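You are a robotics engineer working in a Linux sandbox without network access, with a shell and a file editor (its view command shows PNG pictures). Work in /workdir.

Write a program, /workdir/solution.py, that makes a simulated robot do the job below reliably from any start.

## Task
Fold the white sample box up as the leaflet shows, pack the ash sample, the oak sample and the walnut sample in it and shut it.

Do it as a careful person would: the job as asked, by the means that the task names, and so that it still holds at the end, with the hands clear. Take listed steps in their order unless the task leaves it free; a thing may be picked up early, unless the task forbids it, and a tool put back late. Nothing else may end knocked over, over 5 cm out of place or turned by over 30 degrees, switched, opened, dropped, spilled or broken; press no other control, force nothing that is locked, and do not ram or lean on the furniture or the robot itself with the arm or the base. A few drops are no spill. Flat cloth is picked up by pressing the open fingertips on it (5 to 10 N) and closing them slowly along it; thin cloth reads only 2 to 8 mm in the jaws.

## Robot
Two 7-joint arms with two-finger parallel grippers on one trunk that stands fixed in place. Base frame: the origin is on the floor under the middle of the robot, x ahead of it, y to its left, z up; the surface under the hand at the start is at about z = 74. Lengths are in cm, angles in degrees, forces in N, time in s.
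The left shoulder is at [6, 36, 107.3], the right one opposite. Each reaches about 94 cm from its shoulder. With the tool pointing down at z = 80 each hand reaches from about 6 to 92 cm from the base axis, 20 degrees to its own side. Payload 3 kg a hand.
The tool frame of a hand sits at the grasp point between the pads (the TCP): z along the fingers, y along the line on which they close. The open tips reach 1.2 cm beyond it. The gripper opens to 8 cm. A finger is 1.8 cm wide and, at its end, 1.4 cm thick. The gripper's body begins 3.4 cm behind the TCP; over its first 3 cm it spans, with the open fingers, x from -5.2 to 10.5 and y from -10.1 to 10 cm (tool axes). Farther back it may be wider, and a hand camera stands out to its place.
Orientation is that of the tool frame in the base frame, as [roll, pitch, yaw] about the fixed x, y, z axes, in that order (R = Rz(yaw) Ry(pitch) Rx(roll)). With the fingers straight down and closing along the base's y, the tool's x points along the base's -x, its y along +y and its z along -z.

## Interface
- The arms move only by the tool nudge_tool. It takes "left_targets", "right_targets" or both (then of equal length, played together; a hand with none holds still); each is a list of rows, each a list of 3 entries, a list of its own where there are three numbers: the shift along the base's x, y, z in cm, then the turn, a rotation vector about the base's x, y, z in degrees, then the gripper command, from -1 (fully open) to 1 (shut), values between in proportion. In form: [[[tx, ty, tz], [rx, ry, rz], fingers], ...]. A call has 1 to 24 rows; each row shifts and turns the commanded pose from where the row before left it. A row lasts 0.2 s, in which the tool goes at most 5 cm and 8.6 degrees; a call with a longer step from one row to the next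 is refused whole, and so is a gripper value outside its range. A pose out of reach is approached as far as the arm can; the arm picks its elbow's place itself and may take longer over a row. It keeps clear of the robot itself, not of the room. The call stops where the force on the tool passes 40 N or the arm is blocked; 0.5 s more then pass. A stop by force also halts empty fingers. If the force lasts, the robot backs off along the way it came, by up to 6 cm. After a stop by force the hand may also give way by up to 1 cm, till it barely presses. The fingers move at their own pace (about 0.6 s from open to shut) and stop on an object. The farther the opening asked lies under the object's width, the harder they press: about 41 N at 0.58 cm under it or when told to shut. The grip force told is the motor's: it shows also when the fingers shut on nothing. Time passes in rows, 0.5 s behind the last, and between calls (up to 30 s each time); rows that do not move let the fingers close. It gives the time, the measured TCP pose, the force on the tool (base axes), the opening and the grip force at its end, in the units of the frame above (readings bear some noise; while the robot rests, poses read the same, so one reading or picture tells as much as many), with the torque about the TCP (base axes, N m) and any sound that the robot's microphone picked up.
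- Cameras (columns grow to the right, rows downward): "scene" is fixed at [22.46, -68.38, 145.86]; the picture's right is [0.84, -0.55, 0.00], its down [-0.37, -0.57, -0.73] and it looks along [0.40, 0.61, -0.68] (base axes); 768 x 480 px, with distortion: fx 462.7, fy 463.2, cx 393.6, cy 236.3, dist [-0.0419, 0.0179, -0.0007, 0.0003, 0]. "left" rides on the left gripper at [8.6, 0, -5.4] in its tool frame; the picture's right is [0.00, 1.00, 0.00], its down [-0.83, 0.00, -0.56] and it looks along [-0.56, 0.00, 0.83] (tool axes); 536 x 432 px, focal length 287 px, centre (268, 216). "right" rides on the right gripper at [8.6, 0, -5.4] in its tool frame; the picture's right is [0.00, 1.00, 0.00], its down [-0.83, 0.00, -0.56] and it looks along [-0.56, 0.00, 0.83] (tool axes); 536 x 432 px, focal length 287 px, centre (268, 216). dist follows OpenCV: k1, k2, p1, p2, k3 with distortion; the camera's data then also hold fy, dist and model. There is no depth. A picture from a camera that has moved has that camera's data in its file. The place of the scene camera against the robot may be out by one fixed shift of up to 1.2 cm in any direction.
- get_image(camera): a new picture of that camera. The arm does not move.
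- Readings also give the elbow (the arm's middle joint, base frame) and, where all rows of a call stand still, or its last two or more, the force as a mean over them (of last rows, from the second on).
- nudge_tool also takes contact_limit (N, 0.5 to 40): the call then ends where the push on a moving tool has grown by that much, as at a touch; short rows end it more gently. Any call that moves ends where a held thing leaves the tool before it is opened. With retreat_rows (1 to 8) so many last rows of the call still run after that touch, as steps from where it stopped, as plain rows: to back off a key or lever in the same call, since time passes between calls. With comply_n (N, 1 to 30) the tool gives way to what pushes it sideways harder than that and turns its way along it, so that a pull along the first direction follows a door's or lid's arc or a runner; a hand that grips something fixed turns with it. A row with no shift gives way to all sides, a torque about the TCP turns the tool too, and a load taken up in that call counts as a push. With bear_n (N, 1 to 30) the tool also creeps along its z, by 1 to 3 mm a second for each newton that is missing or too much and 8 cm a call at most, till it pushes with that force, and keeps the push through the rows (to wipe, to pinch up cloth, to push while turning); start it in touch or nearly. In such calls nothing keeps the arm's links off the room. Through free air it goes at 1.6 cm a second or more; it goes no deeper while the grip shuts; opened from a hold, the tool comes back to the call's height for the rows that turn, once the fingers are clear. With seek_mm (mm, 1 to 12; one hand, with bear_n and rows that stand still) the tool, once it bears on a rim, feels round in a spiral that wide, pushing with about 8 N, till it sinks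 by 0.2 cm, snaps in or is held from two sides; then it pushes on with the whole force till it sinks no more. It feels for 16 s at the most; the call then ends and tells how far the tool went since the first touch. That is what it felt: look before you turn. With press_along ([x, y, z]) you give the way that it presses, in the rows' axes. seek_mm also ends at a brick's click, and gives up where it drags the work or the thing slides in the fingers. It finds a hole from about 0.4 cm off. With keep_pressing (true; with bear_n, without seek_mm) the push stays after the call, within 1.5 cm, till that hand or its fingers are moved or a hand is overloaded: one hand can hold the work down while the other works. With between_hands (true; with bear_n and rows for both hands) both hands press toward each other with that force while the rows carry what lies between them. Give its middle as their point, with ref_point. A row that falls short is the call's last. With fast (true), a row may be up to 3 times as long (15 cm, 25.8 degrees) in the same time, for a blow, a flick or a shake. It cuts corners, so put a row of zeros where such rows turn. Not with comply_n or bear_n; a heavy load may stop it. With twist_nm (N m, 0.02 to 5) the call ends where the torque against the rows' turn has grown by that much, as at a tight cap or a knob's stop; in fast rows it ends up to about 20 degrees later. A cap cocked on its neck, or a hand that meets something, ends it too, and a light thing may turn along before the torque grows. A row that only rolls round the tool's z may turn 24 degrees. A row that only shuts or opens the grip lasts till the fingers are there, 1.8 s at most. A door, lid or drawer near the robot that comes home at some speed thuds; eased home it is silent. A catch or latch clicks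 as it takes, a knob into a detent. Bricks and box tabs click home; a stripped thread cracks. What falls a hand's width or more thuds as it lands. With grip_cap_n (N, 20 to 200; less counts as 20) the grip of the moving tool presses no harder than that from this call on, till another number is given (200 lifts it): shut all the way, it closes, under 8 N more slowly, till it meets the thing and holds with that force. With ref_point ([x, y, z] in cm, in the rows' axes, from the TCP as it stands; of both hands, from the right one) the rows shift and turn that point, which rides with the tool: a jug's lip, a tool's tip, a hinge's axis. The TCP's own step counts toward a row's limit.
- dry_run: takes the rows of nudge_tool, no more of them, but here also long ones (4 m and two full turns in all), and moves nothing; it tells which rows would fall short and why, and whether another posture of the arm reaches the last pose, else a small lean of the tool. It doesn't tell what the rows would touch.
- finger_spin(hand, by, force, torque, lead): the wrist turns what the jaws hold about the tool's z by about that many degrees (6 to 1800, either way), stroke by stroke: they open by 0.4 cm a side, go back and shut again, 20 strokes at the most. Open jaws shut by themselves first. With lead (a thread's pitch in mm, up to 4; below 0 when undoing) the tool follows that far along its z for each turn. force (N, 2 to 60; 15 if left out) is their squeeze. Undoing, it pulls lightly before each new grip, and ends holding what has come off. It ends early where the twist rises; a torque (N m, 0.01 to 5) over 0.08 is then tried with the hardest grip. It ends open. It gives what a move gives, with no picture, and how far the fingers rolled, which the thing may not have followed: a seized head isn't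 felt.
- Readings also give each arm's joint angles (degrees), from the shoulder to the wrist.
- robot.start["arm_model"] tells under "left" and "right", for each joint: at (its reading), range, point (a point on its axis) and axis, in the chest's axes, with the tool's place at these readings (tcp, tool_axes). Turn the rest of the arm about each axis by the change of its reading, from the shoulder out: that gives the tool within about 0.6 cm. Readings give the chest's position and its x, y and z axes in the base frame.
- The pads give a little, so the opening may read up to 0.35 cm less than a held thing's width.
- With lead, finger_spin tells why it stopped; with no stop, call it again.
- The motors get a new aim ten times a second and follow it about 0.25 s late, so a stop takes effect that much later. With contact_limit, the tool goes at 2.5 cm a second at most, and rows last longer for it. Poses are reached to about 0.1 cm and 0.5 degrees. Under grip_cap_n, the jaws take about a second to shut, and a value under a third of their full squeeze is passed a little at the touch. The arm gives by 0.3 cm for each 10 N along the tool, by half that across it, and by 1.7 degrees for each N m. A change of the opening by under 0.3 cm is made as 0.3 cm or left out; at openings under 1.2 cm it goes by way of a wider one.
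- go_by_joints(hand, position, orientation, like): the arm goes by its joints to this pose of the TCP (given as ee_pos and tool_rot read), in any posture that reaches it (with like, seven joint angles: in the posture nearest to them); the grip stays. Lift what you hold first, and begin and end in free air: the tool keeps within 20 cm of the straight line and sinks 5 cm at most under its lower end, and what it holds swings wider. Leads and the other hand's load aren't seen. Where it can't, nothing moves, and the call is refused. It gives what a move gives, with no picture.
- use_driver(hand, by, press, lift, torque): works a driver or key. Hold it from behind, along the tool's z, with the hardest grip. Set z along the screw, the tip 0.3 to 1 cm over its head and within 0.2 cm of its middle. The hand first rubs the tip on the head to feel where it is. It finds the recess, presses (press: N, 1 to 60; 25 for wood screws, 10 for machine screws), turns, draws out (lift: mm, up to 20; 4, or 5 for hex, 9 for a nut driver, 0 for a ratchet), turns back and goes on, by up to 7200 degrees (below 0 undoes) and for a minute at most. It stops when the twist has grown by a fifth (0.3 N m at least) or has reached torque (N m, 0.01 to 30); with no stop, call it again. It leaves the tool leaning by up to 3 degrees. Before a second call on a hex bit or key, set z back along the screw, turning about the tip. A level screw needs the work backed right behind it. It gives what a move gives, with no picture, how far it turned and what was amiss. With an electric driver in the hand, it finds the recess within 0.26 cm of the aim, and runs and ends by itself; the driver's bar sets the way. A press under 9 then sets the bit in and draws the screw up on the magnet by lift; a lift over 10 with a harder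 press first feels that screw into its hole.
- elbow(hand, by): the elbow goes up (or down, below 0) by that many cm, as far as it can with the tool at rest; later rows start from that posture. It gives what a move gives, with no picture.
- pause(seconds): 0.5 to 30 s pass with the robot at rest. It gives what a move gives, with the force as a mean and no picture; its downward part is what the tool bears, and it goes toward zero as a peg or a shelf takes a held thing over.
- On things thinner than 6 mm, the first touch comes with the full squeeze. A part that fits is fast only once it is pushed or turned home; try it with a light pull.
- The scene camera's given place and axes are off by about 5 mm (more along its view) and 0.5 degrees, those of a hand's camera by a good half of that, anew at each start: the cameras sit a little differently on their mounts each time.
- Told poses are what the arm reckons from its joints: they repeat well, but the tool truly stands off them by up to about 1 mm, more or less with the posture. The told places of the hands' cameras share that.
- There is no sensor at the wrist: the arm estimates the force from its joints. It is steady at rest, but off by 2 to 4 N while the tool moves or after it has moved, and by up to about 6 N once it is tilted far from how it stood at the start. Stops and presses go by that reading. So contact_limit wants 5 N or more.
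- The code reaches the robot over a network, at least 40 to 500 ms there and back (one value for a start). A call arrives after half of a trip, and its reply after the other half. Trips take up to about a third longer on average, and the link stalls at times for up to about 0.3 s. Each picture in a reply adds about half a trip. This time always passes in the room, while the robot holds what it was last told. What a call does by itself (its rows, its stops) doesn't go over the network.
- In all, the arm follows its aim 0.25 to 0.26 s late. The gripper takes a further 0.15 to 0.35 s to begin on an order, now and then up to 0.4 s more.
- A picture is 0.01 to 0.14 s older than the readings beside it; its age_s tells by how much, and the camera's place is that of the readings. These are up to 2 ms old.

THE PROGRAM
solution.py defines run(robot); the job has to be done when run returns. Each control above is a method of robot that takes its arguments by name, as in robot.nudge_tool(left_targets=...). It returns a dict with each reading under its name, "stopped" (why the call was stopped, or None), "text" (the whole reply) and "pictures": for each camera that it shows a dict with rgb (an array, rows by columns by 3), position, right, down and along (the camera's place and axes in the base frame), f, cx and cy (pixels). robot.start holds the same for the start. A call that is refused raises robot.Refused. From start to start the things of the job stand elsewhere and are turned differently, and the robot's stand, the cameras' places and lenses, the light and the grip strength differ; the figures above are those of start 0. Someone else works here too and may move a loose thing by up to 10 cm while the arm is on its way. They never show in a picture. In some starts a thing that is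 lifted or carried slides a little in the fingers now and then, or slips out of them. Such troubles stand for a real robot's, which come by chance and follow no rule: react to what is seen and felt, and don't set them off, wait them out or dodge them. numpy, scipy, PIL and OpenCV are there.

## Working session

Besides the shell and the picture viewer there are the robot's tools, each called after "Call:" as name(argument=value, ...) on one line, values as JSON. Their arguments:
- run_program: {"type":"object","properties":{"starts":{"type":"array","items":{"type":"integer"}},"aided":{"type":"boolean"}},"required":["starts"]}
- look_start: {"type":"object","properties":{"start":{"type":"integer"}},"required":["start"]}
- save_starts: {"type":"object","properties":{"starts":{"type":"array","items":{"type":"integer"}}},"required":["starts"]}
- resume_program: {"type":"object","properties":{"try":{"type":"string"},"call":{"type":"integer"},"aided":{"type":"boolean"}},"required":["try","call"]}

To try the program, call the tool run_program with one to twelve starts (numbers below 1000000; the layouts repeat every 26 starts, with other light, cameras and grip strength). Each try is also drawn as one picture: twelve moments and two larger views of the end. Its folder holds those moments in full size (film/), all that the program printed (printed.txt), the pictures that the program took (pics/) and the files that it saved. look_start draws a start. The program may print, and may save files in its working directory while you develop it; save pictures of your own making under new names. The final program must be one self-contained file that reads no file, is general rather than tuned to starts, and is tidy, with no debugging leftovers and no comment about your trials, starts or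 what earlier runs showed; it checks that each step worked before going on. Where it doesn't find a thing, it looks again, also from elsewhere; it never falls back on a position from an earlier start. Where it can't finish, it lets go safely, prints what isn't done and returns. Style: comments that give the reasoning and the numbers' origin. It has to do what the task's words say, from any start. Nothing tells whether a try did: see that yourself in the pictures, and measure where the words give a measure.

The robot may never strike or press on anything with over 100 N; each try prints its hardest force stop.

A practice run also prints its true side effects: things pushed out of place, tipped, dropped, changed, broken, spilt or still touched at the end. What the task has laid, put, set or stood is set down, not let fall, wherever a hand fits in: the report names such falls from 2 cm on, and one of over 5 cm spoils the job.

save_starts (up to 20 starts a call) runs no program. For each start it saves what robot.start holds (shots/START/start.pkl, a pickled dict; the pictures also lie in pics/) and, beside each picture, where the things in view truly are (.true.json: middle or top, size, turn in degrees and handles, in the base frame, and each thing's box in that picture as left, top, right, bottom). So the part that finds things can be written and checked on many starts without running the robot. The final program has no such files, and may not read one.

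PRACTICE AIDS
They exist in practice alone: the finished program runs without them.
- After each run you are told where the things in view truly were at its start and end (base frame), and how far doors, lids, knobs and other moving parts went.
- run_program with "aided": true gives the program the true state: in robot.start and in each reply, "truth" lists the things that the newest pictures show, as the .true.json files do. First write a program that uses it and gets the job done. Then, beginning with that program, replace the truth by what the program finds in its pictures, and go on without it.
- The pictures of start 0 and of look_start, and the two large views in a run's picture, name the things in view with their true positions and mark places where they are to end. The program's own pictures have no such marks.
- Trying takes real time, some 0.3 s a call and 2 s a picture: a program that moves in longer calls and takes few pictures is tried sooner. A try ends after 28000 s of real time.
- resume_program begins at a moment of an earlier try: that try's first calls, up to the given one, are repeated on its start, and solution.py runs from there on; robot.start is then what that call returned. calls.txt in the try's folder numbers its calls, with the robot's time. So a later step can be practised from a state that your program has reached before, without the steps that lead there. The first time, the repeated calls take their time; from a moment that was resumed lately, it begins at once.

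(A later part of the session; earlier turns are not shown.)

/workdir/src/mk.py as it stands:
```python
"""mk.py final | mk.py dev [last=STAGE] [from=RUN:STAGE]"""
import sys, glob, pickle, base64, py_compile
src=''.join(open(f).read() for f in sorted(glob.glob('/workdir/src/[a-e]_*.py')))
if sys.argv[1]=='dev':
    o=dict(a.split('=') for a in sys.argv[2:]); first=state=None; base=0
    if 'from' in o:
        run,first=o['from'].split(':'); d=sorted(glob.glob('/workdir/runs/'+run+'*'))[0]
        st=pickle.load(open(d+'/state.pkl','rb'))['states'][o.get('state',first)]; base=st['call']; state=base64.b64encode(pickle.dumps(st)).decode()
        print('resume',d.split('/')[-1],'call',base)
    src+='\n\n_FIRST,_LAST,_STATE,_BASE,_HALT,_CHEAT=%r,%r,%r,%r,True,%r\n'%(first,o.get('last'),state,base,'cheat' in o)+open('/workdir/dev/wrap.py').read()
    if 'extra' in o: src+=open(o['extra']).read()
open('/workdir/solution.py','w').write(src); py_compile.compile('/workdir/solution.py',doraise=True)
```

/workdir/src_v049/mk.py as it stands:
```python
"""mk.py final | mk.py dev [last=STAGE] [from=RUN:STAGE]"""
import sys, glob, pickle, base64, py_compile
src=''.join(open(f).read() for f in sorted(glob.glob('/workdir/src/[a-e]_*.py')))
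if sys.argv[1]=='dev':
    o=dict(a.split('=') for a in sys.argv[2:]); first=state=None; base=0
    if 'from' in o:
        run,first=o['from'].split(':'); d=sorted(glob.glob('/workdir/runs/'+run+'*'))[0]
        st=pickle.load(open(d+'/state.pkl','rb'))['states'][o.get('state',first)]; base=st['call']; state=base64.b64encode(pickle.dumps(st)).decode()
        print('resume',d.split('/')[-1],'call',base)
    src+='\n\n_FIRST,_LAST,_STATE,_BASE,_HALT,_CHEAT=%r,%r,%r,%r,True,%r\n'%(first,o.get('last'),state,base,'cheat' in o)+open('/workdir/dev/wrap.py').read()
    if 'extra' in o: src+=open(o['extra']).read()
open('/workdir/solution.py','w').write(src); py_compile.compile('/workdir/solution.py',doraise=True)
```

```bash
cd /workdir && sed -n 381,760p src/e_job.py
```

```text
                box['turn'] += math.degrees(slide * lever / 210)
                box.state[:2] = (middle + box.axes @ Y * 7)[:2]
                way.append(first + (finger(0) - start))
                if not hand.reaches(way[-1]):
                    break
                yield name, hand, way.copy(), box.copy()

    def push_blank(self, tried):
        """Makes the push that brings the blank nearest to its working place, but none that has just come to nothing."""
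        now = self.misplacement(self.box)
        barred = [spot for spot, then in tried if norm(now - then) < 0.5]
        choice = min(self.pushes(barred), key=lambda push: norm(self.misplacement(push[3])), default=None)
        if choice is None:
            raise Stuck('getting at the blank')
        spot, hand, way, box = choice
        tried.append((spot, now))
        if hand is self.left:
            self.right.withdraw()
        if hand.go(way[0] + 1.0 * Z, NARROW):
            hand.feel_down(way[0], 0.4)
            z = max(hand.read('ee_pos')[2], way[0].p[2]) + 0.07  # just clear of the table, also if it began beside it
            hand.move(hand.pose.at_height(z))
            if hand.move(*[pose.at_height(z) for pose in way[1:]], step=0.6, contact_limit=12):
                self.box = box
            hand.move(hand.pose + (way[0].p - way[1].p) / 2 + 0.3 * Z)
        if hand is self.left:
            hand.withdraw()

    def place_blank(self):
        def placed():
            """The last millimetres are a help, not a need, so they count less with every push."""
            return np.all(np.abs(self.misplacement(self.box)) < vec(0.9, 0.9, 1.5) + 0.04 * len(tried))

        tried = []
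        self.overlook()
        self.achieve('moving the blank within reach', placed, lambda: self.push_blank(tried), self.overlook, tries=18)

    # ----- Folding ---------------------------------------------------------------------------------------

    def hold(self, hand, x, y, lean, newtons):
        """Presses the card onto the table with open fingers, whose two tips keep it from turning.

        Tells whether the hand was doing so already, so that the box is sure to be where it was last seen.
        """
        pose = self.at((x, y, CARD), hand.outward, (0, lean * hand.side))
        hand.wait(0.5)
        if f'{hand.name}_still pressing with' in hand.reply and norm(hand.pose.p - pose.p) < 1.2:
            return True
        if hand.go(pose + 1.3 * Z, OPEN):
            hand.feel_down(pose, 1.0)
            hand.press(newtons, -Z, settle=8, keep_pressing=True)
        return False

    def hold_side(self, hand, sign, y, z, lean):
        """Grips the far or the near side, which that sets upright. Like `hold`, tells whether it was doing so already."""
        pose = self.at((9.15 * sign, y, z), hand.outward, (0, lean * hand.side))
        if hand.pinches and norm(hand.pose.p - pose.p) < 1.2:
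            return True
        if hand.go(pose, 4):
            hand.move(opening=0, grip_cap_n=200)
            self.box['far side' if sign > 0 else 'near side'] = 90
        return False

    def fold(self, name, enough, hold, act, look):
        """Has one hand hold the box and the other work on a panel, till that is seen to stand up enough."""
        self.achieve(f'folding the {name}', lambda: self.box[name] > enough, lambda: hold() and act(), look, tries=9)

    def fold_sides(self):
        """Leaflet step 2. The floor is held close by while the sides are lifted. That leaves no room to fold them
        right over; for that the inner wall is held instead."""
        def lift():
            rim = Rim(self, self.right, (9.15 * sign, -4.5), sign * X, 4.95, 90, (0, -20 if sign > 0 else -15))
            rim.lift()
            rim.fold(55, 70, 0, rim.tilt)

        def fold_over():
            rim = Rim(self, self.right, (9.15 * sign, 3), sign * X, 4.95, 90, (0, -15))
            rim.meet(self.box[name])
            rim.fold(self.box[name], 143, 12)

        for act, enough, held in ((lift, 22, (0, 4.5, 18, 30)), (fold_over, 76, (0, 16.6, 10, 20))):
            for name, sign in (('far side', 1), ('near side', -1)):
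                self.fold(name, enough, lambda: self.hold(self.left, *held), act, lambda: self.look(self.right, -12, name))

    def push_ear(self, hand, sign):
        """Sweeps an ear round to 150 degrees with the shut fingers.

        They push low down and lean away from it at first: a push on its top would tip the side over instead.
        """
        end = hand.side

        def pose(angle, off=0.0):
            along, behind = vec(-sign * sind(angle), end * cosd(angle), 0), vec(sign * cosd(angle), end * sind(angle), 0)
            early = np.clip((105 - angle) / 30, 0, 1)
            half = FINGER_HALF_WIDTH * abs(cosd(angle)) + FINGER_THICKNESS * abs(sind(angle))
            tip = vec(9.25 * sign, 8.32 * end, 1.6 - 0.6 * early) + 4.2 * along + behind * (CARD / 2 + half + off)
            return self.at(tip, 0, behind[:2] * early * (8 + 9 * abs(sind(angle))))

        if not hand.go(pose(0, 2.8), 0):
            raise Blocked
        if hand.move(*map(pose, np.linspace(0, 150, 11)), step=1.3, contact_limit=15):
            hand.wait(4)
            hand.move(*[pose(angle, 0.5) for angle in np.linspace(150, 105, 4)], step=1.5)

    def fold_ears(self):
        """Leaflet step 3. Each hand folds the ears at its own end while the other holds the far end down."""
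        for end, hand, holder, y in (('back', self.right, self.left, 16.6), ('front', self.left, self.right, -19)):
            for side, sign in (('far', 1), ('near', -1)):
                name = f'{side} {end} ear'
                self.fold(name, 72, lambda: self.hold(holder, 0, y, 10, 20), lambda: self.push_ear(hand, sign),
                          lambda: self.look(hand, 12 * hand.side, f'{side} side', name))

    def raise_front(self):
        """Leaflet step 4. Front wall, wall top and inner wall are raised as one strip.

        A push of over 8 N on its edge would buckle the strip, and less doesn't take it along by friction. So the
        right hand tips the box up by its side, and the left one sets a sloping finger under the edge. That rises
        a little faster than the edge, which slides down on it and so is lifted rather than pushed.
        """
        hand, level, (length, angle) = self.left, self.right.pose, self.box.front_strip()
        rim, start = Rim(self, hand, (-6.5, 8.66), Y, length, 0), max(angle, 13)
        rim.tilt = 20
        way = [rim.meeting(start + 20 * share, 0, rim.tilt, 1.6 - 0.7 * share) for share in np.linspace(0, 1, 6)]
        self.right.move(level + length * (sind(start) - sind(angle)) / 0.855 * Z, step=0.7)  # the far side stays down
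        ready = hand.go(way[0] + 1.2 * Y, OPEN) and hand.move(way[0], step=0.4, contact_limit=12)
        self.right.move(level + -0.2 * Z, step=0.7)
        if not ready:
            raise Blocked
        hand.move(*way, step=0.5, contact_limit=15)
        rim.fold(start + 20, 84, 6, rim.tilt)
        self.box['front wall'] = 43

    def roll_over(self):
        """Leaflet step 5. One finger's back pushes the strip upright and bends it over the ears. That brings the
        other finger down outside the front wall, so that closing them presses the two walls together."""
        hand, opening = self.left, 6.1

        def pose(y, z):
            return self.at((0, y, z), 0, part=(0, -opening / 2 - FINGER_THICKNESS, TIP))

        def behind(angle, off=0.0):
            return pose(8.66 + 10.2 * cosd(angle) + off, 10.2 * sind(angle) - 1.2)

        start = min(self.box['front wall'], 60)
        # The finger slides out toward the strip's end as it goes, and its friction keeps the front wall upright.
        if not (hand.go(behind(start, 2.0), opening, over=13)
                and hand.move(*map(behind, np.linspace(start, 88, 7)), step=1.0, contact_limit=15)
                and hand.move(pose(7.0, 8.4), pose(5.2, 7.0), pose(3.5, 5.4), pose(3.5, 2.3), step=0.7, contact_limit=33)):
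            raise Blocked
        for width in (4.5, 3.3, 2.3):
            hand.move(self.at((0, 8.2, 2.3), 0), opening=width)
        self.right.rise(13)  # the box has to be free to settle between the fingers
        upright = self.at((0, 8.3, 1.4), 0)
        hand.move(upright, step=0.3)
        hand.move(opening=0, grip_cap_n=200)
        for lean in (5, 10):
            if hand.width > 1.1:  # more than the three layers of card: the tabs are caught on the floor
                hand.move(Pose(upright.p, upright.yaw, (0, lean)), upright)
        # Under a push of 30 N a grip of 20 N slides down the front wall and takes the inner wall along, till the
        # palm is on their top. Rocking it helps the two tabs to click into their slots.
        hand.move(grip_cap_n=20)
        for rock in (4, 6, 8):
            for lean in (0, rock, -rock, 0):
                hand.press(30, -Z, Pose(hand.pose.p, upright.yaw, (0, lean)), settle=2 if lean else 8)
            if hand.clicks >= 2:
                break
        hand.move(opening=2.5)
        hand.press(30, -Z, settle=12)  # now all of the push goes to the wall's top, and flattens it
        hand.move(opening=4)
        self.box.expect({'front wall': 89.5, 'wall top': 87, 'inner wall': 92, 'far side': 89.5, 'near side': 89.5,
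                         'far front ear': 90, 'near front ear': 90})

    def fold_front(self):
        def hold():
            return self.hold_side(self.right, -1, -5, 2.6, 20)

        def look():
            self.look(self.left, 13, 'front wall', 'inner wall', height=18, lean=15)

        self.fold('front wall', 25, hold, self.raise_front, look)
        self.fold('front wall', 85, hold, self.roll_over, look)
        self.box.expect({'wall top': 87, 'inner wall': 92})  # out of sight; but only its tabs can hold the wall up

    def fold_lid_rims(self):
        """Leaflet step 6. The wings have to stand square to go in past the sides. The flap is left at about 60
        degrees: then it presses on the front wall from inside, which is what keeps the lid shut."""
        def act():
            angle = self.box[name]
            if sign:
                rim = Rim(self, self.right, (8.68 * sign, -25), sign * X, 4.2, 90, (0, -12))
            else:
                rim = Rim(self, self.right, (0, -29.85), -Y, 4.25, 90, opening=NARROW)
            if angle < 22:
                rim.lift()
            else:
                rim.meet(angle)
            more = 2 * (enough + 3 - angle) if angle > enough - 12 else 0  # it has been folded once, not far enough
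            rim.fold(55 if angle < 22 else angle, goal + more, 12, 8 if sign else 5)

        self.look(self.right, -27)
        for name, sign, x, goal, enough in (('far wing', 1, -1.3, 154, 87), ('near wing', -1, 1.3, 154, 87),
                                            ('flap', 0, 1.3, 101, 50)):
            self.fold(name, enough, lambda: self.hold(self.left, x, -16, 10, 30), act,
                      lambda: self.look(self.right, -27, name))

    @staticmethod
    def on_lid(raised, along, off=0.0):
        """A point `along` the lid and `off` its inner side, when back wall and lid are raised by so much in all.

        The back wall goes first, until it meets the ears at 90 degrees.
        """
        return (vec(0, -8.66, CARD / 2) + arc(-Y, 4.89, min(raised, 90)) + arc(-Y, along, raised)
                + arc(-Y, off, raised + 90))

    def raise_back(self):
        """Leaflet step 7. The lid is swung up by one wing while the other hand holds the opposite side.

        Under the lid's weight the back wall sinks to about 30 degrees, which leaves room for a finger under its end.
        """
        sign = 1 if self.box['x'] < 61 else -1  # the far wing leaves more room between the arms, if it's in reach

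        def wing(angle):
            """The hand leans over as the lid comes up, to stay clear of the flap."""
            lean = np.interp(angle, (0, 88), (-5, 42))
            return self.at(self.on_lid(angle, 12.3, 3.0) + 8.55 * sign * X, 90, (0, lean), (0, 0, 0.4))

        def act():
            hand, start = self.right, self.box.lid_slope()
            if not self.hold_side(self.left, -sign, 4.8, 3.3, 33):
                return
            if not hand.go(wing(start), 3.2):
                raise Blocked
            hand.move(opening=0, grip_cap_n=20)
            if hand.pinches:
                hand.move(*map(wing, np.linspace(start, 88, 12)), step=1.0, contact_limit=15)
                hand.wait(12)
                reached = min(range(90), key=lambda angle: norm(wing(angle).p - hand.pose.p))
                hand.move(*map(wing, np.linspace(reached, 0.55 * reached, 5)), step=1.5)
            hand.move(opening=3.2)
            hand.move(hand.pose + -7 * hand.pose.axes[:, 2])

        self.achieve('folding the back wall', lambda: self.box.lid_slope() > 25, act, self.look_at_lid, tries=6)

    def look_at_lid(self, also=()):
        self.look(self.right, -17, 'back wall', 'lid', height=31, also=also)

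    # ----- Packing and shutting --------------------------------------------------------------------------

    def look_inside(self):
        """The samples that lie on the box's floor."""
        self.look(self.left, 6, height=15)
        states = Sample(*self.box.state[:2], 0, CARD).around(8, 7)
        corners = carried(Thing.frame(states), np.array([[(x, y, 0) for x in (-5, 5) for y in (-1.5, 1.5)]]))
        return samples_in(self.left.view(), states[self.box.encloses(corners[:, 0]).all(1)])

    def pack(self):
        """Lays the samples side by side, from front to back. There is no room for fingers beside the walls, so the
        first two go in near the middle and are then pushed apart."""
        hand = self.left

        def place(x):
            return self.at((x, -0.6, CARD + 0.5), -90)

        def inside():
            return [sample for sample in self.samples if self.box.encloses(sample.centre)]

        def side_of(sample):
            """1 or -1 for a sample that lies straight in one half of the box, otherwise 0."""
            x, y, _ = self.box.local(sample.centre)
            straight = abs(wrap(sample['turn'] - self.box['turn'] - 90, 180)) < 12 and -2.5 < y < 1
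            return int(np.sign(x)) if straight and abs(x) > 3 else 0

        def spread():
            if hand.go(place(0), 0, over=9):
                hand.move(opening=4.6)  # leaves 0.5 cm for the fingers on either side, and as much for the wings
                hand.move(opening=4)
            hand.rise(9)

        def act():
            free = [side for side in (1, -1) if side not in map(side_of, inside())]
            astray = [sample for sample in inside() if not side_of(sample)]
            goal = place(3.7 * free[0] if free else 0)
            if free and astray:
                return self.bring(astray[0], goal, over=2.5)
            if not free and min(abs(self.box.local(sample.centre)[0]) for sample in inside()) < 5.5:
                return spread()
            outside = [sample for sample in self.samples if sample not in inside()]
            sample = min(outside, key=lambda sample: sample.darkness)  # ash, then oak, then walnut
            if not self.can_grasp(sample, self.others(sample)):
                return self.drag(sample)
            self.bring(sample, goal, over=5.7, via=[goal + self.box.axes @ Y * 17])  # not over the other samples

        self.right.withdraw()
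        self.find_samples()
        self.achieve('packing the samples', lambda: len(inside()) == 3, act,
                     lambda: self.find_samples(self.look_inside()), tries=14)

    def close_lid(self):
        """Leaflet step 8. The right hand swings the lid over, and the left one tucks the flap in."""
        left, right = self.left, self.right

        def closer(gape, opening=OPEN):
            """The front finger is on the lid. With the hand open the rear one passes 1 cm behind the lid's crease;
            at an opening of 6.8 cm it props the back wall."""
            along = np.interp(gape, (40, 70, 130), (7.3 if opening == OPEN else 6.8, 13.3, 15))
            tilt = np.interp(gape, (0, 12, 24, 40), (22, 26, 33.5, 30))
            off = CARD / 2 + FINGER_THICKNESS / 2 * abs(sind(gape - tilt))
            return self.at(self.on_lid(180 - gape, along, -off), 0, (0, -tilt), (0, (opening + FINGER_THICKNESS) / 2, TIP))

        def facing(point):
            return self.at(point, -90, (0, 25), (-FINGER_HALF_WIDTH, 0, TIP))

        def tucker(gape, flap, along=3.4, off=0.0):
            """On the flap's outside."""
            return facing(self.on_lid(180 - gape, 16.3) + arc(-Y, along, 180 - gape + flap)
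                          + arc(-Y, CARD / 2 + off, 90 - gape + flap))

        # The finger comes down behind the lid's end and 6 degrees below it. Beyond the upright, the lid turns alone.
        slope = self.box.lid_slope() - 6
        gape = max(180 - slope - 0.3 * max(slope - 90, 0), 52)
        if not left.go(facing((0, 10.5, 4.3)), 6):
            raise Blocked
        left.move(facing((0, 8.9, 4.3)), step=0.3)  # keeps the light box from sliding away while the lid comes over
        if not (right.go(closer(gape) + -4.5 * Y, OPEN, over=26)
                and right.move(*map(closer, np.linspace(gape, 52, 14)), step=1.0, contact_limit=20)
                and left.move(facing((0, 14.5, 4.3)))
                and right.move(*map(closer, np.linspace(52, 24, 8)), step=0.7, contact_limit=20)):
            raise Blocked
        self.box.state[:2] = self.box.point(0.5 * Y)[:2]  # propping it nudges the box, which makes its place certain
        right.move(closer(24, 6.8), step=0.2, opening=6.8)
        left.move(tucker(24, 15, off=1.5) + 3 * Y, tucker(24, 15, off=1.0))
        # At 105 degrees the flap's edge passes 0.6 cm inside the wall's top. The finger slides up it as it sinks.
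        left.move(*[tucker(24, angle) for angle in np.linspace(15, 105, 13)], step=0.5, contact_limit=15)
        for gape, along in ((20, 3.4), (17, 3.2), (14, 2.6), (12, 2.1)):
            right.move(closer(gape, 6.8), step=0.4)
            left.move(tucker(gape, 105, along), step=0.4)
        left.move(left.pose + vec(0, 4, 1), step=1.0)
        if right.move(*[closer(gape, 6.8) for gape in np.linspace(12, -2, 5)], step=0.3, contact_limit=25):
            right.wait(15)  # the creases of back wall and lid lose some of their spring meanwhile
        right.move(right.pose + vec(0, -1, 2), step=0.3)

    def shut(self):
        def act():
            self.raise_back()  # only if the lid has sunk too low
            self.close_lid()
            self.right.wait(8)  # only the tucked flap holds the lid; without it, the lid springs back meanwhile
            self.box.expect({'back wall': 89, 'lid': 92, 'flap': 88})

        def check():
            """From behind, an upright lid hides the box, so it is looked at from the front too."""
            self.right.withdraw()
            front = self.views(self.left, 13, 18, 15)
            self.left.withdraw()
            self.look_at_lid(front)

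        check()
        self.achieve('shutting the lid', lambda: self.box['back wall'] + self.box['lid'] > 170, act, check)


def run(robot):
    job = Job(robot)
    steps = [job.survey, job.clear_table, job.place_blank, job.calibrate, job.fold_sides, job.fold_ears, job.fold_front,
             job.fold_lid_rims, job.raise_back, job.pack, job.shut]
    try:
        while steps:
            steps[0]()
            steps.pop(0)
        print('The box is folded, packed and shut.')
    except (Stuck, robot.Refused) as trouble:
        print(f'Gave up at: {trouble}. Not done:', ', '.join(step.__name__.replace('_', ' ') for step in steps))
    for hand in (job.left, job.right):
        hand.rise(13)
    for hand in (job.left, job.right):
        hand.withdraw()
```

```bash
cd /workdir && python3 src/mk.py dev && cat dev/wrap.py | head -120 && cat dev/tr.sh
```

```text
# ======================= development wrapper (not part of the final program) =======================
import re, base64, pickle, sys, time, traceback
np.set_printoptions(suppress=True, linewidth=200, precision=1)
_SHORT = {'far side': 'FS', 'near side': 'NS', 'far back ear': 'FBE', 'near back ear': 'NBE', 'far front ear': 'FFE',
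          'near front ear': 'NFE', 'front wall': 'FW', 'wall top': 'WT', 'inner wall': 'IW', 'back wall': 'BW',
          'lid': 'LID', 'far wing': 'FWG', 'near wing': 'NWG', 'flap': 'FL'}
_PIV = {'far side': (9.15, 0), 'near side': (-9.15, 0), 'front wall': (0, 8.66), 'back wall': (0, -8.66)}


class _Logged:
    def __init__(s, r):
        s._r = r; s.start = r.start; s.Refused = r.Refused; s.L = []; s.T = {}; s.fresh = {}; s.t = r.start.get('t', 0)
        s.out = open('trace.txt', 'w'); s.base = _BASE; s.fits = []; s.states = {}

    def note(s, *a):
        print('[%d %.0fs]' % (s.base + len(s.L), s.t), *a, file=s.out, flush=True)

    def where(s):
        return '>'.join(f.name + (':%d' % f.lineno if i == 0 else '') for i, f in reversed(list(enumerate(reversed(
            [f for f in traceback.extract_stack() if f.filename.endswith('solution.py') and not f.name.startswith(('_', '<'))
             and f.name not in ('move', 'run', 'where', 'achieve', 'press')])))))

    def __getattr__(s, n):
        f = getattr(s._r, n)

        def _g(**k):
            try:
                r = f(**k)
            except s.Refused as e:
                s.note('REFUSED', n, s.where(), str(e)[:150]); raise
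            s.t = r.get('t', s.t)
            s.L.append(dict(call=n, tag=s.where(), kw=k, r={a: b for a, b in r.items() if a != 'pictures'}))
            if n == 'get_image':
                if s.L[-1]['kw']['camera'] != 'scene' and not (len(s.L) > 2 and s.L[-3]['call'] == 'get_image' and 'views' in s.L[-1]['tag']): s.fresh = {}
                s.fresh |= {t['name'].replace('white sample box', '').strip().replace('left', 'far').replace('right', 'near')
                           .replace('lid wing', 'wing').replace('lid flap', 'flap') or 'box': t for t in r.get('truth') or []}
                s.T.update(s.fresh)
            else:
                ex = ' | '.join(l for l in r['text'].split('\n') if l.strip() and not l.startswith(('t:', 'left_', 'right_', 'chest', 'stops so far'))
                                and 'joints allow' not in l and ('as was asked' not in l or k.get('contact_limit', 0) > 8))
                touch = r['stopped'] and k.get('contact_limit', 40) <= 8 and 'passed its limit' not in r['text']
                if ex and not touch: s.note('  !', s.where(), re.sub(r'the force on the tool | \(the readings.*', '', ex)[:150])
            return r
        return _g

    def true_box(s):
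        g = s.fresh
        if 'box' not in g: return None
        c = vec(*g['box']['centre'][:2]); th = wrap(g['box']['yaw'] - 180)
        k = [n for n in _PIV if n in g]
        if len(k) >= 3:
            P = np.array([_PIV[n] for n in k]); Q = np.array([g[n]['pivot'][:2] for n in k])
            H = (P - P.mean(0)).T @ (Q - Q.mean(0)); th = math.degrees(math.atan2(H[0, 1] - H[1, 0], H[0, 0] + H[1, 1]))
        return vec(*c, th)


def _fit(self, views, panels=(), *a, **k):
    r = _R; before = self.box.state.copy(); t0 = time.process_time()
    if _CHEAT: r.get_image(camera='scene')
    ok = _real_fit(self, views, panels, *a, **k); b = self.box; tb = r.true_box()
    r.fits.append(dict(call=r.base + len(r.L), before=before, after=b.state.copy(), mount=views[0].mount.copy(), mounts=[v.mount.copy() for v in views], panels=panels, ok=ok, args=(a, k),
                       truth=dict(r.fresh), true_box=tb, tag=r.where(), pics=[{a: v for a, v in view.picture.items() if a != 'rgb'} for view in views]))
    r.note('fit', 'ok' if ok else 'FAIL', 'ag %.2f' % agreement(views, b), b.state[:3], *(['err', np.array2string(b.state[:3] - tb, precision=2)] if tb is not None else []),
           *['%s=%.0f%s(%.2f)' % (_SHORT[p], b[p], '/%.0f' % r.fresh[p]['now'] if p in r.fresh else '', agreement(views, b, b.OWNER == p)) for p in panels],
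           *['~%s=%.0f/%.0f' % (_SHORT[p], b[p], r.fresh[p]['now']) for p in PANELS if p not in panels and p in r.fresh and abs(b[p] - r.fresh[p]['now']) > 4],
           'TILT %s' % r.fresh['box']['tilt'] if r.fresh.get('box', {}).get('tilt') else '', 'cpu %.1f' % (time.process_time() - t0))
    if _CHEAT:
        if not ok or norm(b.state[:2] - tb[:2]) > 0.6 or abs(b.state[2] - tb[2]) > 1.5: b.state[:3] = tb
        b.expect({p: r.fresh[p]['now'] for p in PANELS if p in r.fresh})
        return True
    return ok


def _samples_in(view, *a, **k):
    t0 = time.process_time(); found = _real_samples_in(view, *a, **k); o = []
    for s in found:
        ts = [t for n, t in _R.fresh.items() if n.endswith(' sample')]
        t = min(ts, key=lambda t: norm(s.state[:2] - t['centre'][:2]), default=None)
        o.append('%s fit %.2f' % (s.state[:3], s.fit) + (' %s err %s' % (t['name'][0], vec(*(s.state[:2] - t['centre'][:2]), wrap(s['turn'] - t['yaw'], 180))) if t else ''))
    _R.note('samples', '; '.join(o), 'cpu %.1f' % (time.process_time() - t0))
    return found


def _stage(name):
    real = getattr(Job, name)

    def _s(self):
        r = _R
        if _FIRST and not r.states and name != _FIRST: return
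        if _FIRST and not r.states:
            st = pickle.loads(base64.b64decode(_STATE))
            self.box = Box(*st['box']); self.edge = st['edge']; self.work_x, self.work_y = st['work']; self.obstacles = spatial.KDTree(st['obstacles'])
            self.samples = [Sample(*x) for x in st['samples']]
            for h in (self.left, self.right):
                h.mount[:], p, h.opening = st[h.name]; h.pose = Pose(*p)
        if r.states.get('stop'): return
        r.states[name] = _snap(self)
        r.note('##', name)
        try:
            real(self)
        finally:
            r.states['end'] = _snap(self)
        if name == 'survey':
            o = self.obstacles.data[:-1]; tb = r.true_box()
            r.note('box', self.box.state[:3], tb, 'edge %.1f' % self.edge, 'obstacles', len(o), *([o.min(0), o.max(0)] if len(o) else []))
        if name == 'calibrate':
            r.note('box', self.box.state[:3], r.true_box(), 'mounts', *[np.array2string(h.mount, precision=2) for h in (self.left, self.right)])
        if name == _LAST:
            r.states['stop'] = True
            if _HALT: raise _Halt
    _s.__name__ = name
    setattr(Job, name, _s)


class _Halt(Exception):
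    pass


# tr.sh RUNPREFIX... : show traces
for r in "$@"; do for d in /workdir/runs/$r $(ls -d /workdir/runs/${r}_* 2>/dev/null); do [ -d $d ] || continue; echo "== $(basename $d)"; cut -c1-${W:-210} $d/trace.txt | grep -E "${G:-.}"; done; done
```

Call:
run_program(starts=[11,12,13,14,15], aided=true)

```text
start 11: the program ran to its end; ended at 1400 s after 700 calls; force stops 0; side effects: none; picture: runs/056_start11/film.png
truly, at the start (base frame, cm): white sample box middle [64.1, -5.2, 74.1], turned -167.0 degrees; ash sample middle [46.1, 19.8, 74.8], turned 158.0 degrees; white sample box inside top [64.1, -5.3, 74.3], turned -167.0 degrees; oak sample middle [61.7, 24.7, 74.8], turned -165.0 degrees; walnut sample middle [71.5, 21.6, 74.8], turned 89.0 degrees; white sample box right back ear middle [55.2, -18.5, 74.1], turned to 0.0 degrees (shut 90.0, open 0.0); white sample box back wall middle [66.5, -16.0, 74.1], turned to -0.0 degrees (shut 90.0, open 0.0); white sample box right side middle [52.7, -7.7, 74.1], turned to 0.0 degrees (shut 90.0, open 0.0); white sample box inner wall middle [60.4, 11.1, 74.1], turned to 0.0 degrees (shut 90.0, open 0.0); white sample box right lid wing middle [58.6, -29.0, 74.1], turned to 0.0 degrees (shut 90.0, open 0.0); white sample box lid middle [68.8, -26.4, 74.1], turned to 0.0 degrees (shut 90.0, open 0.0); white sample box wall top middle [61.0, 8.4, 74.1], turned to -0.0 degrees (shut 90.0, open 0.0); white sample box left back ear middle [77.8, -13.4, 74.1], turned to 0.0 degrees (shut 90.0, open 0.0); white sample box front wall middle [61.6, 5.7, 74.1], turned to -0.0 degrees (shut 90.0, open 0.0); white sample box right front ear middle [50.3, 3.2, 74.1], turned to -0.0 degrees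 (shut 90.0, open 0.0); white sample box left side middle [75.4, -2.6, 74.1], turned to 0.0 degrees (shut 90.0, open 0.0)
truly, at the end (base frame, cm): white sample box back wall middle [57.2, -11.4, 76.6], turned to 87.5 degrees (shut 90.0, open 0.0); white sample box wall top middle [56.5, 5.7, 79.1], turned to 88.2 degrees (shut 90.0, open 0.0); white sample box front wall middle [56.5, 6.1, 76.6], turned to 89.4 degrees (shut 90.0, open 0.0); white sample box inner wall middle [56.5, 5.4, 76.7], turned to 91.0 degrees (shut 90.0, open 0.0); white sample box lid middle [56.9, -3.3, 78.9], turned to 93.7 degrees (shut 90.0, open 0.0); white sample box lid flap middle [56.5, 4.9, 76.7], turned to 86.0 degrees (shut 90.0, open 0.0); white sample box right lid wing middle [48.2, -3.4, 77.0], turned to 91.0 degrees (shut 90.0, open 0.0); white sample box right side middle [47.7, -3.0, 76.6], turned to 89.8 degrees (shut 90.0, open 0.0); white sample box left lid wing middle [65.6, -2.7, 77.0], turned to 89.6 degrees (shut 90.0, open 0.0); white sample box left side middle [66.0, -2.2, 76.6], turned to 89.4 degrees (shut 90.0, open 0.0)
truly, parts that move: white sample box right back ear turns from 90 (shut) to 0 (open) degrees: 0 at the start, -7.8 to 147.8 on the way, 89.4 at the end; white sample box back wall turns from 90 (shut) to 0 (open) degrees: -0 at the start, -1.9 to 90.5 on the way, 87.5 at the end; white sample box right side turns from 90 (shut) to 0 (open) degrees: 0 at the start, 0 to 139.8 on the way, 89.8 at the end; white sample box inner wall turns from 90 (shut) to 0 (open) degrees: 0 at the start, -0.7 to 109.2 on the way, 91 at the end; white sample box right lid wing turns from 90 (shut) to 0 (open) degrees: 0 at the start, 0 to 153 on the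 way, 91 at the end; white sample box lid turns from 90 (shut) to 0 (open) degrees: 0 at the start, -0.6 to 93.7 on the way, 93.7 at the end; white sample box wall top turns from 90 (shut) to 0 (open) degrees: -0 at the start, -1 to 89.8 on the way, 88.2 at the end; white sample box left back ear turns from 90 (shut) to 0 (open) degrees: 0 at the start, -6.8 to 147.5 on the way, 89.4 at the end
The box is folded, packed and shut.

start 12: the program ran to its end; ended at 1287 s after 621 calls; force stops 1, the hardest at 40 N; side effects: none; picture: runs/056_start12/film.png
truly, at the start (base frame, cm): white sample box middle [70.9, -8.8, 74.1], turned -172.0 degrees; ash sample middle [63.4, 22.0, 74.8], turned -89.0 degrees; white sample box inside top [70.9, -9.0, 74.3], turned -172.0 degrees; oak sample middle [72.1, 20.5, 74.8], turned -65.0 degrees; walnut sample middle [83.9, 24.3, 74.8], turned -153.0 degrees; white sample box right back ear middle [60.8, -21.3, 74.1], turned to 0.0 degrees (shut 90.0, open 0.0); white sample box right side middle [59.3, -10.3, 74.1], turned to 0.0 degrees (shut 90.0, open 0.0); white sample box back wall middle [72.3, -19.8, 74.1], turned to -0.0 degrees (shut 90.0, open 0.0); white sample box right lid wing middle [63.2, -32.0, 74.1], turned to 0.0 degrees (shut 90.0, open 0.0); white sample box right front ear middle [57.9, 0.8, 74.1], turned to -0.0 degrees (shut 90.0, open 0.0); white sample box lid middle [73.7, -30.3, 74.1], turned to 0.0 degrees (shut 90.0, open 0.0); white sample box front wall middle [69.4, 2.2, 74.1], turned to -0.0 degrees (shut 90.0, open 0.0); white sample box wall top middle [69.0, 5.0, 74.1], turned to -0.0 degrees (shut 90.0, open 0.0); white sample box left back ear middle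 [83.8, -18.2, 74.1], turned to 0.0 degrees (shut 90.0, open 0.0); white sample box left side middle [82.4, -7.3, 74.1], turned to 0.0 degrees (shut 90.0, open 0.0); white sample box inner wall middle [68.7, 7.7, 74.1], turned to -0.0 degrees (shut 90.0, open 0.0)
truly, at the end (base frame, cm): white sample box middle [66.5, 1.5, 74.1], turned -180.0 degrees; white sample box wall top middle [66.4, 9.9, 79.1], turned to 88.3 degrees (shut 90.0, open 0.0); white sample box front wall middle [66.4, 10.2, 76.6], turned to 89.4 degrees (shut 90.0, open 0.0); white sample box inner wall middle [66.5, 9.5, 76.7], turned to 90.9 degrees (shut 90.0, open 0.0); white sample box back wall middle [66.6, -7.2, 76.6], turned to 87.5 degrees (shut 90.0, open 0.0); white sample box right side middle [57.3, 1.5, 76.6], turned to 89.6 degrees (shut 90.0, open 0.0); white sample box right lid wing middle [57.8, 1.0, 76.8], turned to 90.2 degrees (shut 90.0, open 0.0); white sample box lid middle [66.5, 0.8, 78.8], turned to 94.5 degrees (shut 90.0, open 0.0)
truly, parts that move: white sample box right back ear turns from 90 (shut) to 0 (open) degrees: 0 at the start, -8.6 to 147.8 on the way, 89.4 at the end; white sample box right side turns from 90 (shut) to 0 (open) degrees: 0 at the start, 0 to 140.1 on the way, 89.6 at the end; white sample box back wall turns from 90 (shut) to 0 (open) degrees: -0 at the start, -1.9 to 90.5 on the way, 87.5 at the end; white sample box right lid wing turns from 90 (shut) to 0 (open) degrees: 0 at the start, 0 to 152.8 on the way, 90.2 at the end; white sample box right front ear turns from 90 (shut) to 0 (open) degrees: -0 at the start, -8.4 to 147.4 on the way, 89.6 at the end; white sample box lid turns from 90 (shut) to 0 (open) degrees: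 0 at the start, -0.4 to 94.5 on the way, 94.5 at the end; white sample box front wall turns from 90 (shut) to 0 (open) degrees: -0 at the start, -0 to 90.5 on the way, 89.4 at the end; white sample box wall top turns from 90 (shut) to 0 (open) degrees: -0 at the start, -0.3 to 91.2 on the way, 88.3 at the end
The box is folded, packed and shut.

start 13: the program ran to its end; ended at 1299 s after 645 calls; force stops 0; side effects: none; picture: runs/056_start13/film.png
truly, at the start (base frame, cm): white sample box middle [68.7, -22.4, 74.1], turned 175.0 degrees; ash sample middle [59.7, 19.5, 74.8], turned -28.0 degrees; white sample box inside top [68.7, -22.5, 74.3], turned 175.0 degrees; oak sample middle [49.5, 5.2, 74.8], turned 2.0 degrees; walnut sample middle [81.6, 16.2, 74.8], turned 167.0 degrees; white sample box right back ear middle [56.1, -32.3, 74.1], turned to 0.0 degrees (shut 90.0, open 0.0); white sample box right side middle [57.1, -21.3, 74.1], turned to 0.0 degrees (shut 90.0, open 0.0); white sample box back wall middle [67.7, -33.5, 74.1], turned to -0.0 degrees (shut 90.0, open 0.0); white sample box right lid wing middle [56.1, -43.4, 74.1], turned to 0.0 degrees (shut 90.0, open 0.0); white sample box right front ear middle [58.2, -10.1, 74.1], turned to -0.0 degrees (shut 90.0, open 0.0); white sample box lid middle [66.7, -44.0, 74.1], turned to 0.0 degrees (shut 90.0, open 0.0); white sample box front wall middle [69.7, -11.3, 74.1], turned to -0.0 degrees (shut 90.0, open 0.0); white sample box wall top middle [70.0, -8.5, 74.1], turned to -0.0 degrees (shut 90.0, open 0.0); white sample box left back ear middle [79.2, -34.5, 74.1], turned to 0.0 degrees (shut 90.0, open 0.0); white sample box left side middle [80.3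, -23.4, 74.1], turned to 0.0 degrees (shut 90.0, open 0.0); white sample box inner wall middle [70.2, -5.8, 74.1], turned to -0.0 degrees (shut 90.0, open 0.0)
truly, at the end (base frame, cm): white sample box back wall middle [56.7, -10.7, 76.6], turned to 87.5 degrees (shut 90.0, open 0.0); white sample box wall top middle [57.0, 6.4, 79.1], turned to 86.6 degrees (shut 90.0, open 0.0); white sample box front wall middle [57.0, 6.7, 76.6], turned to 89.4 degrees (shut 90.0, open 0.0); white sample box inner wall middle [57.0, 6.0, 76.7], turned to 92.6 degrees (shut 90.0, open 0.0); white sample box lid middle [56.8, -2.7, 78.8], turned to 94.4 degrees (shut 90.0, open 0.0); white sample box right lid wing middle [48.2, -2.3, 76.9], turned to 91.3 degrees (shut 90.0, open 0.0); white sample box right side middle [47.7, -1.8, 76.6], turned to 89.8 degrees (shut 90.0, open 0.0); white sample box left lid wing middle [65.6, -2.6, 76.9], turned to 89.1 degrees (shut 90.0, open 0.0); white sample box left side middle [66.0, -2.1, 76.6], turned to 89.6 degrees (shut 90.0, open 0.0)
truly, parts that move: white sample box right back ear turns from 90 (shut) to 0 (open) degrees: 0 at the start, -9 to 147.1 on the way, 89.4 at the end; white sample box right side turns from 90 (shut) to 0 (open) degrees: 0 at the start, 0 to 140.3 on the way, 89.8 at the end; white sample box back wall turns from 90 (shut) to 0 (open) degrees: -0 at the start, -2 to 90.5 on the way, 87.5 at the end; white sample box right lid wing turns from 90 (shut) to 0 (open) degrees: 0 at the start, 0 to 153.7 on the way, 91.3 at the end; white sample box right front ear turns from 90 (shut) to 0 (open) degrees: -0 at the start, -8.7 to 151.2 on the way, 89.6 at the end; white sample box lid turns from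 90 (shut) to 0 (open) degrees: 0 at the start, -0.4 to 94.4 on the way, 94.4 at the end; white sample box front wall turns from 90 (shut) to 0 (open) degrees: -0 at the start, -0 to 90.6 on the way, 89.4 at the end; white sample box wall top turns from 90 (shut) to 0 (open) degrees: -0 at the start, -0.3 to 89.3 on the way, 86.6 at the end
The box is folded, packed and shut.

start 14: the program ran to its end; ended at 1357 s after 638 calls; force stops 0; side effects: none; picture: runs/056_start14/film.png
truly, at the start (base frame, cm): white sample box middle [61.2, -22.4, 74.1], turned 160.0 degrees; ash sample middle [62.7, 10.7, 74.8], turned -89.0 degrees; white sample box inside top [61.1, -22.5, 74.3], turned 160.0 degrees; oak sample middle [47.7, 3.3, 74.8], turned 76.0 degrees; walnut sample middle [77.9, 3.8, 74.8], turned -88.0 degrees; white sample box right back ear middle [46.5, -28.8, 74.1], turned to 0.0 degrees (shut 90.0, open 0.0); white sample box back wall middle [57.3, -32.8, 74.1], turned to -0.0 degrees (shut 90.0, open 0.0); white sample box right side middle [50.3, -18.4, 74.1], turned to 0.0 degrees (shut 90.0, open 0.0); white sample box right lid wing middle [43.6, -39.4, 74.1], turned to 0.0 degrees (shut 90.0, open 0.0); white sample box right front ear middle [54.2, -7.8, 74.1], turned to -0.0 degrees (shut 90.0, open 0.0); white sample box lid middle [53.7, -42.8, 74.1], turned to 0.0 degrees (shut 90.0, open 0.0); white sample box left back ear middle [68.2, -36.8, 74.1], turned to 0.0 degrees (shut 90.0, open 0.0); white sample box inner wall middle [66.9, -6.8, 74.1], turned to -0.0 degrees (shut 90.0, open 0.0); white sample box left lid wing middle [63.5, -46.7, 74.1], turned to 0.0 degrees (shut 90.0, open 0.0); white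 sample box left side middle [72.1, -26.4, 74.1], turned to 0.0 degrees (shut 90.0, open 0.0); white sample box wall top middle [66.0, -9.3, 74.1], turned to -0.0 degrees (shut 90.0, open 0.0)
truly, at the end (base frame, cm): white sample box middle [56.6, -3.3, 74.1], turned -180.0 degrees; white sample box back wall middle [56.7, -12.0, 76.6], turned to 87.6 degrees (shut 90.0, open 0.0); white sample box wall top middle [56.6, 5.1, 79.1], turned to 88.5 degrees (shut 90.0, open 0.0); white sample box lid middle [56.6, -4.0, 78.7], turned to 94.7 degrees (shut 90.0, open 0.0); white sample box front wall middle [56.6, 5.4, 76.6], turned to 89.4 degrees (shut 90.0, open 0.0); white sample box right lid wing middle [48.0, -3.8, 76.8], turned to 93.2 degrees (shut 90.0, open 0.0); white sample box inner wall middle [56.6, 4.7, 76.7], turned to 90.7 degrees (shut 90.0, open 0.0); white sample box right side middle [47.5, -3.3, 76.6], turned to 90.2 degrees (shut 90.0, open 0.0); white sample box left side middle [65.8, -3.2, 76.6], turned to 89.6 degrees (shut 90.0, open 0.0)
truly, parts that move: white sample box right back ear turns from 90 (shut) to 0 (open) degrees: 0 at the start, -8 to 148.7 on the way, 89.4 at the end; white sample box back wall turns from 90 (shut) to 0 (open) degrees: -0 at the start, -2.2 to 90.5 on the way, 87.6 at the end; white sample box right side turns from 90 (shut) to 0 (open) degrees: 0 at the start, 0 to 139.9 on the way, 90.2 at the end; white sample box right lid wing turns from 90 (shut) to 0 (open) degrees: 0 at the start, 0 to 156.3 on the way, 93.2 at the end; white sample box right front ear turns from 90 (shut) to 0 (open) degrees: -0 at the start, -7.8 to 148.6 on the way, 89.6 at the end; white sample box lid turns from 90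 (shut) to 0 (open) degrees: 0 at the start, -0.5 to 94.7 on the way, 94.7 at the end; white sample box left back ear turns from 90 (shut) to 0 (open) degrees: 0 at the start, -5.7 to 150.4 on the way, 89.5 at the end; white sample box inner wall turns from 90 (shut) to 0 (open) degrees: -0 at the start, -0 to 109 on the way, 90.7 at the end
The box is folded, packed and shut.

start 15: the program ran to its end; ended at 1257 s after 613 calls; force stops 0; side effects: none; picture: runs/056_start15/film.png
truly, at the start (base frame, cm): white sample box middle [67.1, -4.6, 74.1], turned -173.0 degrees; ash sample middle [63.9, 26.2, 74.8], turned -95.0 degrees; white sample box inside top [67.1, -4.8, 74.3], turned -173.0 degrees; oak sample middle [75.8, 23.6, 74.8], turned 16.0 degrees; walnut sample middle [89.9, 9.2, 74.8], turned 140.0 degrees; white sample box inner wall middle [65.0, 11.9, 74.1], turned to 0.0 degrees (shut 90.0, open 0.0); white sample box wall top middle [65.3, 9.2, 74.1], turned to -0.0 degrees (shut 90.0, open 0.0); white sample box right back ear middle [57.0, -17.0, 74.1], turned to 0.0 degrees (shut 90.0, open 0.0); white sample box right side middle [55.5, -6.1, 74.1], turned to 0.0 degrees (shut 90.0, open 0.0); white sample box front wall middle [65.7, 6.4, 74.1], turned to -0.0 degrees (shut 90.0, open 0.0); white sample box right front ear middle [54.1, 5.1, 74.1], turned to -0.0 degrees (shut 90.0, open 0.0); white sample box right lid wing middle [59.4, -27.8, 74.1], turned to 0.0 degrees (shut 90.0, open 0.0); white sample box back wall middle [68.5, -15.6, 74.1], turned to -0.0 degrees (shut 90.0, open 0.0); white sample box left front ear middle [77.2, 8.0, 74.1], turned to -0.0 degrees (shut 90.0, open 0.0); white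 sample box lid middle [69.8, -26.1, 74.1], turned to 0.0 degrees (shut 90.0, open 0.0); white sample box left back ear middle [80.0, -14.1, 74.1], turned to 0.0 degrees (shut 90.0, open 0.0)
truly, at the end (base frame, cm): white sample box middle [60.7, -2.4, 74.1], turned -179.0 degrees; white sample box back wall middle [60.8, -11.2, 76.6], turned to 87.5 degrees (shut 90.0, open 0.0); white sample box wall top middle [60.5, 6.0, 79.1], turned to 88.8 degrees (shut 90.0, open 0.0); white sample box front wall middle [60.5, 6.3, 76.6], turned to 89.4 degrees (shut 90.0, open 0.0); white sample box right lid wing middle [52.0, -3.0, 76.8], turned to 91.3 degrees (shut 90.0, open 0.0); white sample box inner wall middle [60.5, 5.6, 76.7], turned to 90.4 degrees (shut 90.0, open 0.0); white sample box right side middle [51.5, -2.5, 76.6], turned to 90.2 degrees (shut 90.0, open 0.0); white sample box lid middle [60.7, -3.1, 78.7], turned to 94.5 degrees (shut 90.0, open 0.0)
truly, parts that move: white sample box inner wall turns from 90 (shut) to 0 (open) degrees: 0 at the start, 0 to 108.9 on the way, 90.4 at the end; white sample box wall top turns from 90 (shut) to 0 (open) degrees: -0 at the start, -0.3 to 89.6 on the way, 88.8 at the end; white sample box right back ear turns from 90 (shut) to 0 (open) degrees: 0 at the start, -8.6 to 147.5 on the way, 89.4 at the end; white sample box right side turns from 90 (shut) to 0 (open) degrees: 0 at the start, -0.3 to 140.1 on the way, 90.2 at the end; white sample box front wall turns from 90 (shut) to 0 (open) degrees: -0 at the start, -0 to 90.5 on the way, 89.4 at the end; white sample box right front ear turns from 90 (shut) to 0 (open) degrees: -0 at the start, -8.4 to 148.8 on the way, 89.6 at the end; white sample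 box right lid wing turns from 90 (shut) to 0 (open) degrees: 0 at the start, 0 to 153.7 on the way, 91.3 at the end; white sample box back wall turns from 90 (shut) to 0 (open) degrees: -0 at the start, -1.8 to 90.5 on the way, 87.5 at the end
The box is folded, packed and shut.
```

```bash
cd /workdir; G='!|FAIL|REFUSED|## end' W=170 sh dev/tr.sh 056; python3 dev/passes.py 056 2>&1 | tail -30
```

```text
== 056_start11
[350 709s]   ! fold_front>fold>roll_over:1318 heard: click, click
[700 1400s] ## end
== 056_start12
[119 222s]   ! place_blank>push_blank>feel_down:729 stopped in row 6 (right hand): passed its limit at 40 N
[332 693s]   ! fold_front>fold>roll_over:1318 heard: click, click
[621 1287s] ## end
== 056_start13
[350 712s]   ! fold_front>fold>roll_over:1318 heard: click, click
[645 1299s] ## end
== 056_start14
[49 83s]   ! clear_table>move_one>bring>carry:1052 stopped in row 7 (left hand): the held thing left the tool; the commanded pose is now the measured one
[75 137s]   ! clear_table>move_one>bring>carry:1052 stopped in row 9 (left hand): the held thing left the tool; the commanded pose is now the measured one
[338 721s]   ! fold_front>fold>roll_over:1318 heard: click, click
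[424 908s] fit FAIL ag 0.27 [56.3 -4.2 -0.4] err [-0.14  0.26 -0.5 ] NWG=2/94(0.07)  cpu 5.5
[638 1356s] ## end
== 056_start15
[299 625s]   ! fold_front>fold>roll_over:1318 heard: click, click
[613 1257s] ## end
Traceback (most recent call last):
  File "/workdir/dev/passes.py", line 10, in <module>
    out=-np.array(c['kw']['press_along']); F=[np.array(k['r']['right_wrist_force'])@out for k in L[i:j+1]]
                  ~~~~~~~^^^^^^^^^^^^^^^
KeyError: 'press_along'
```

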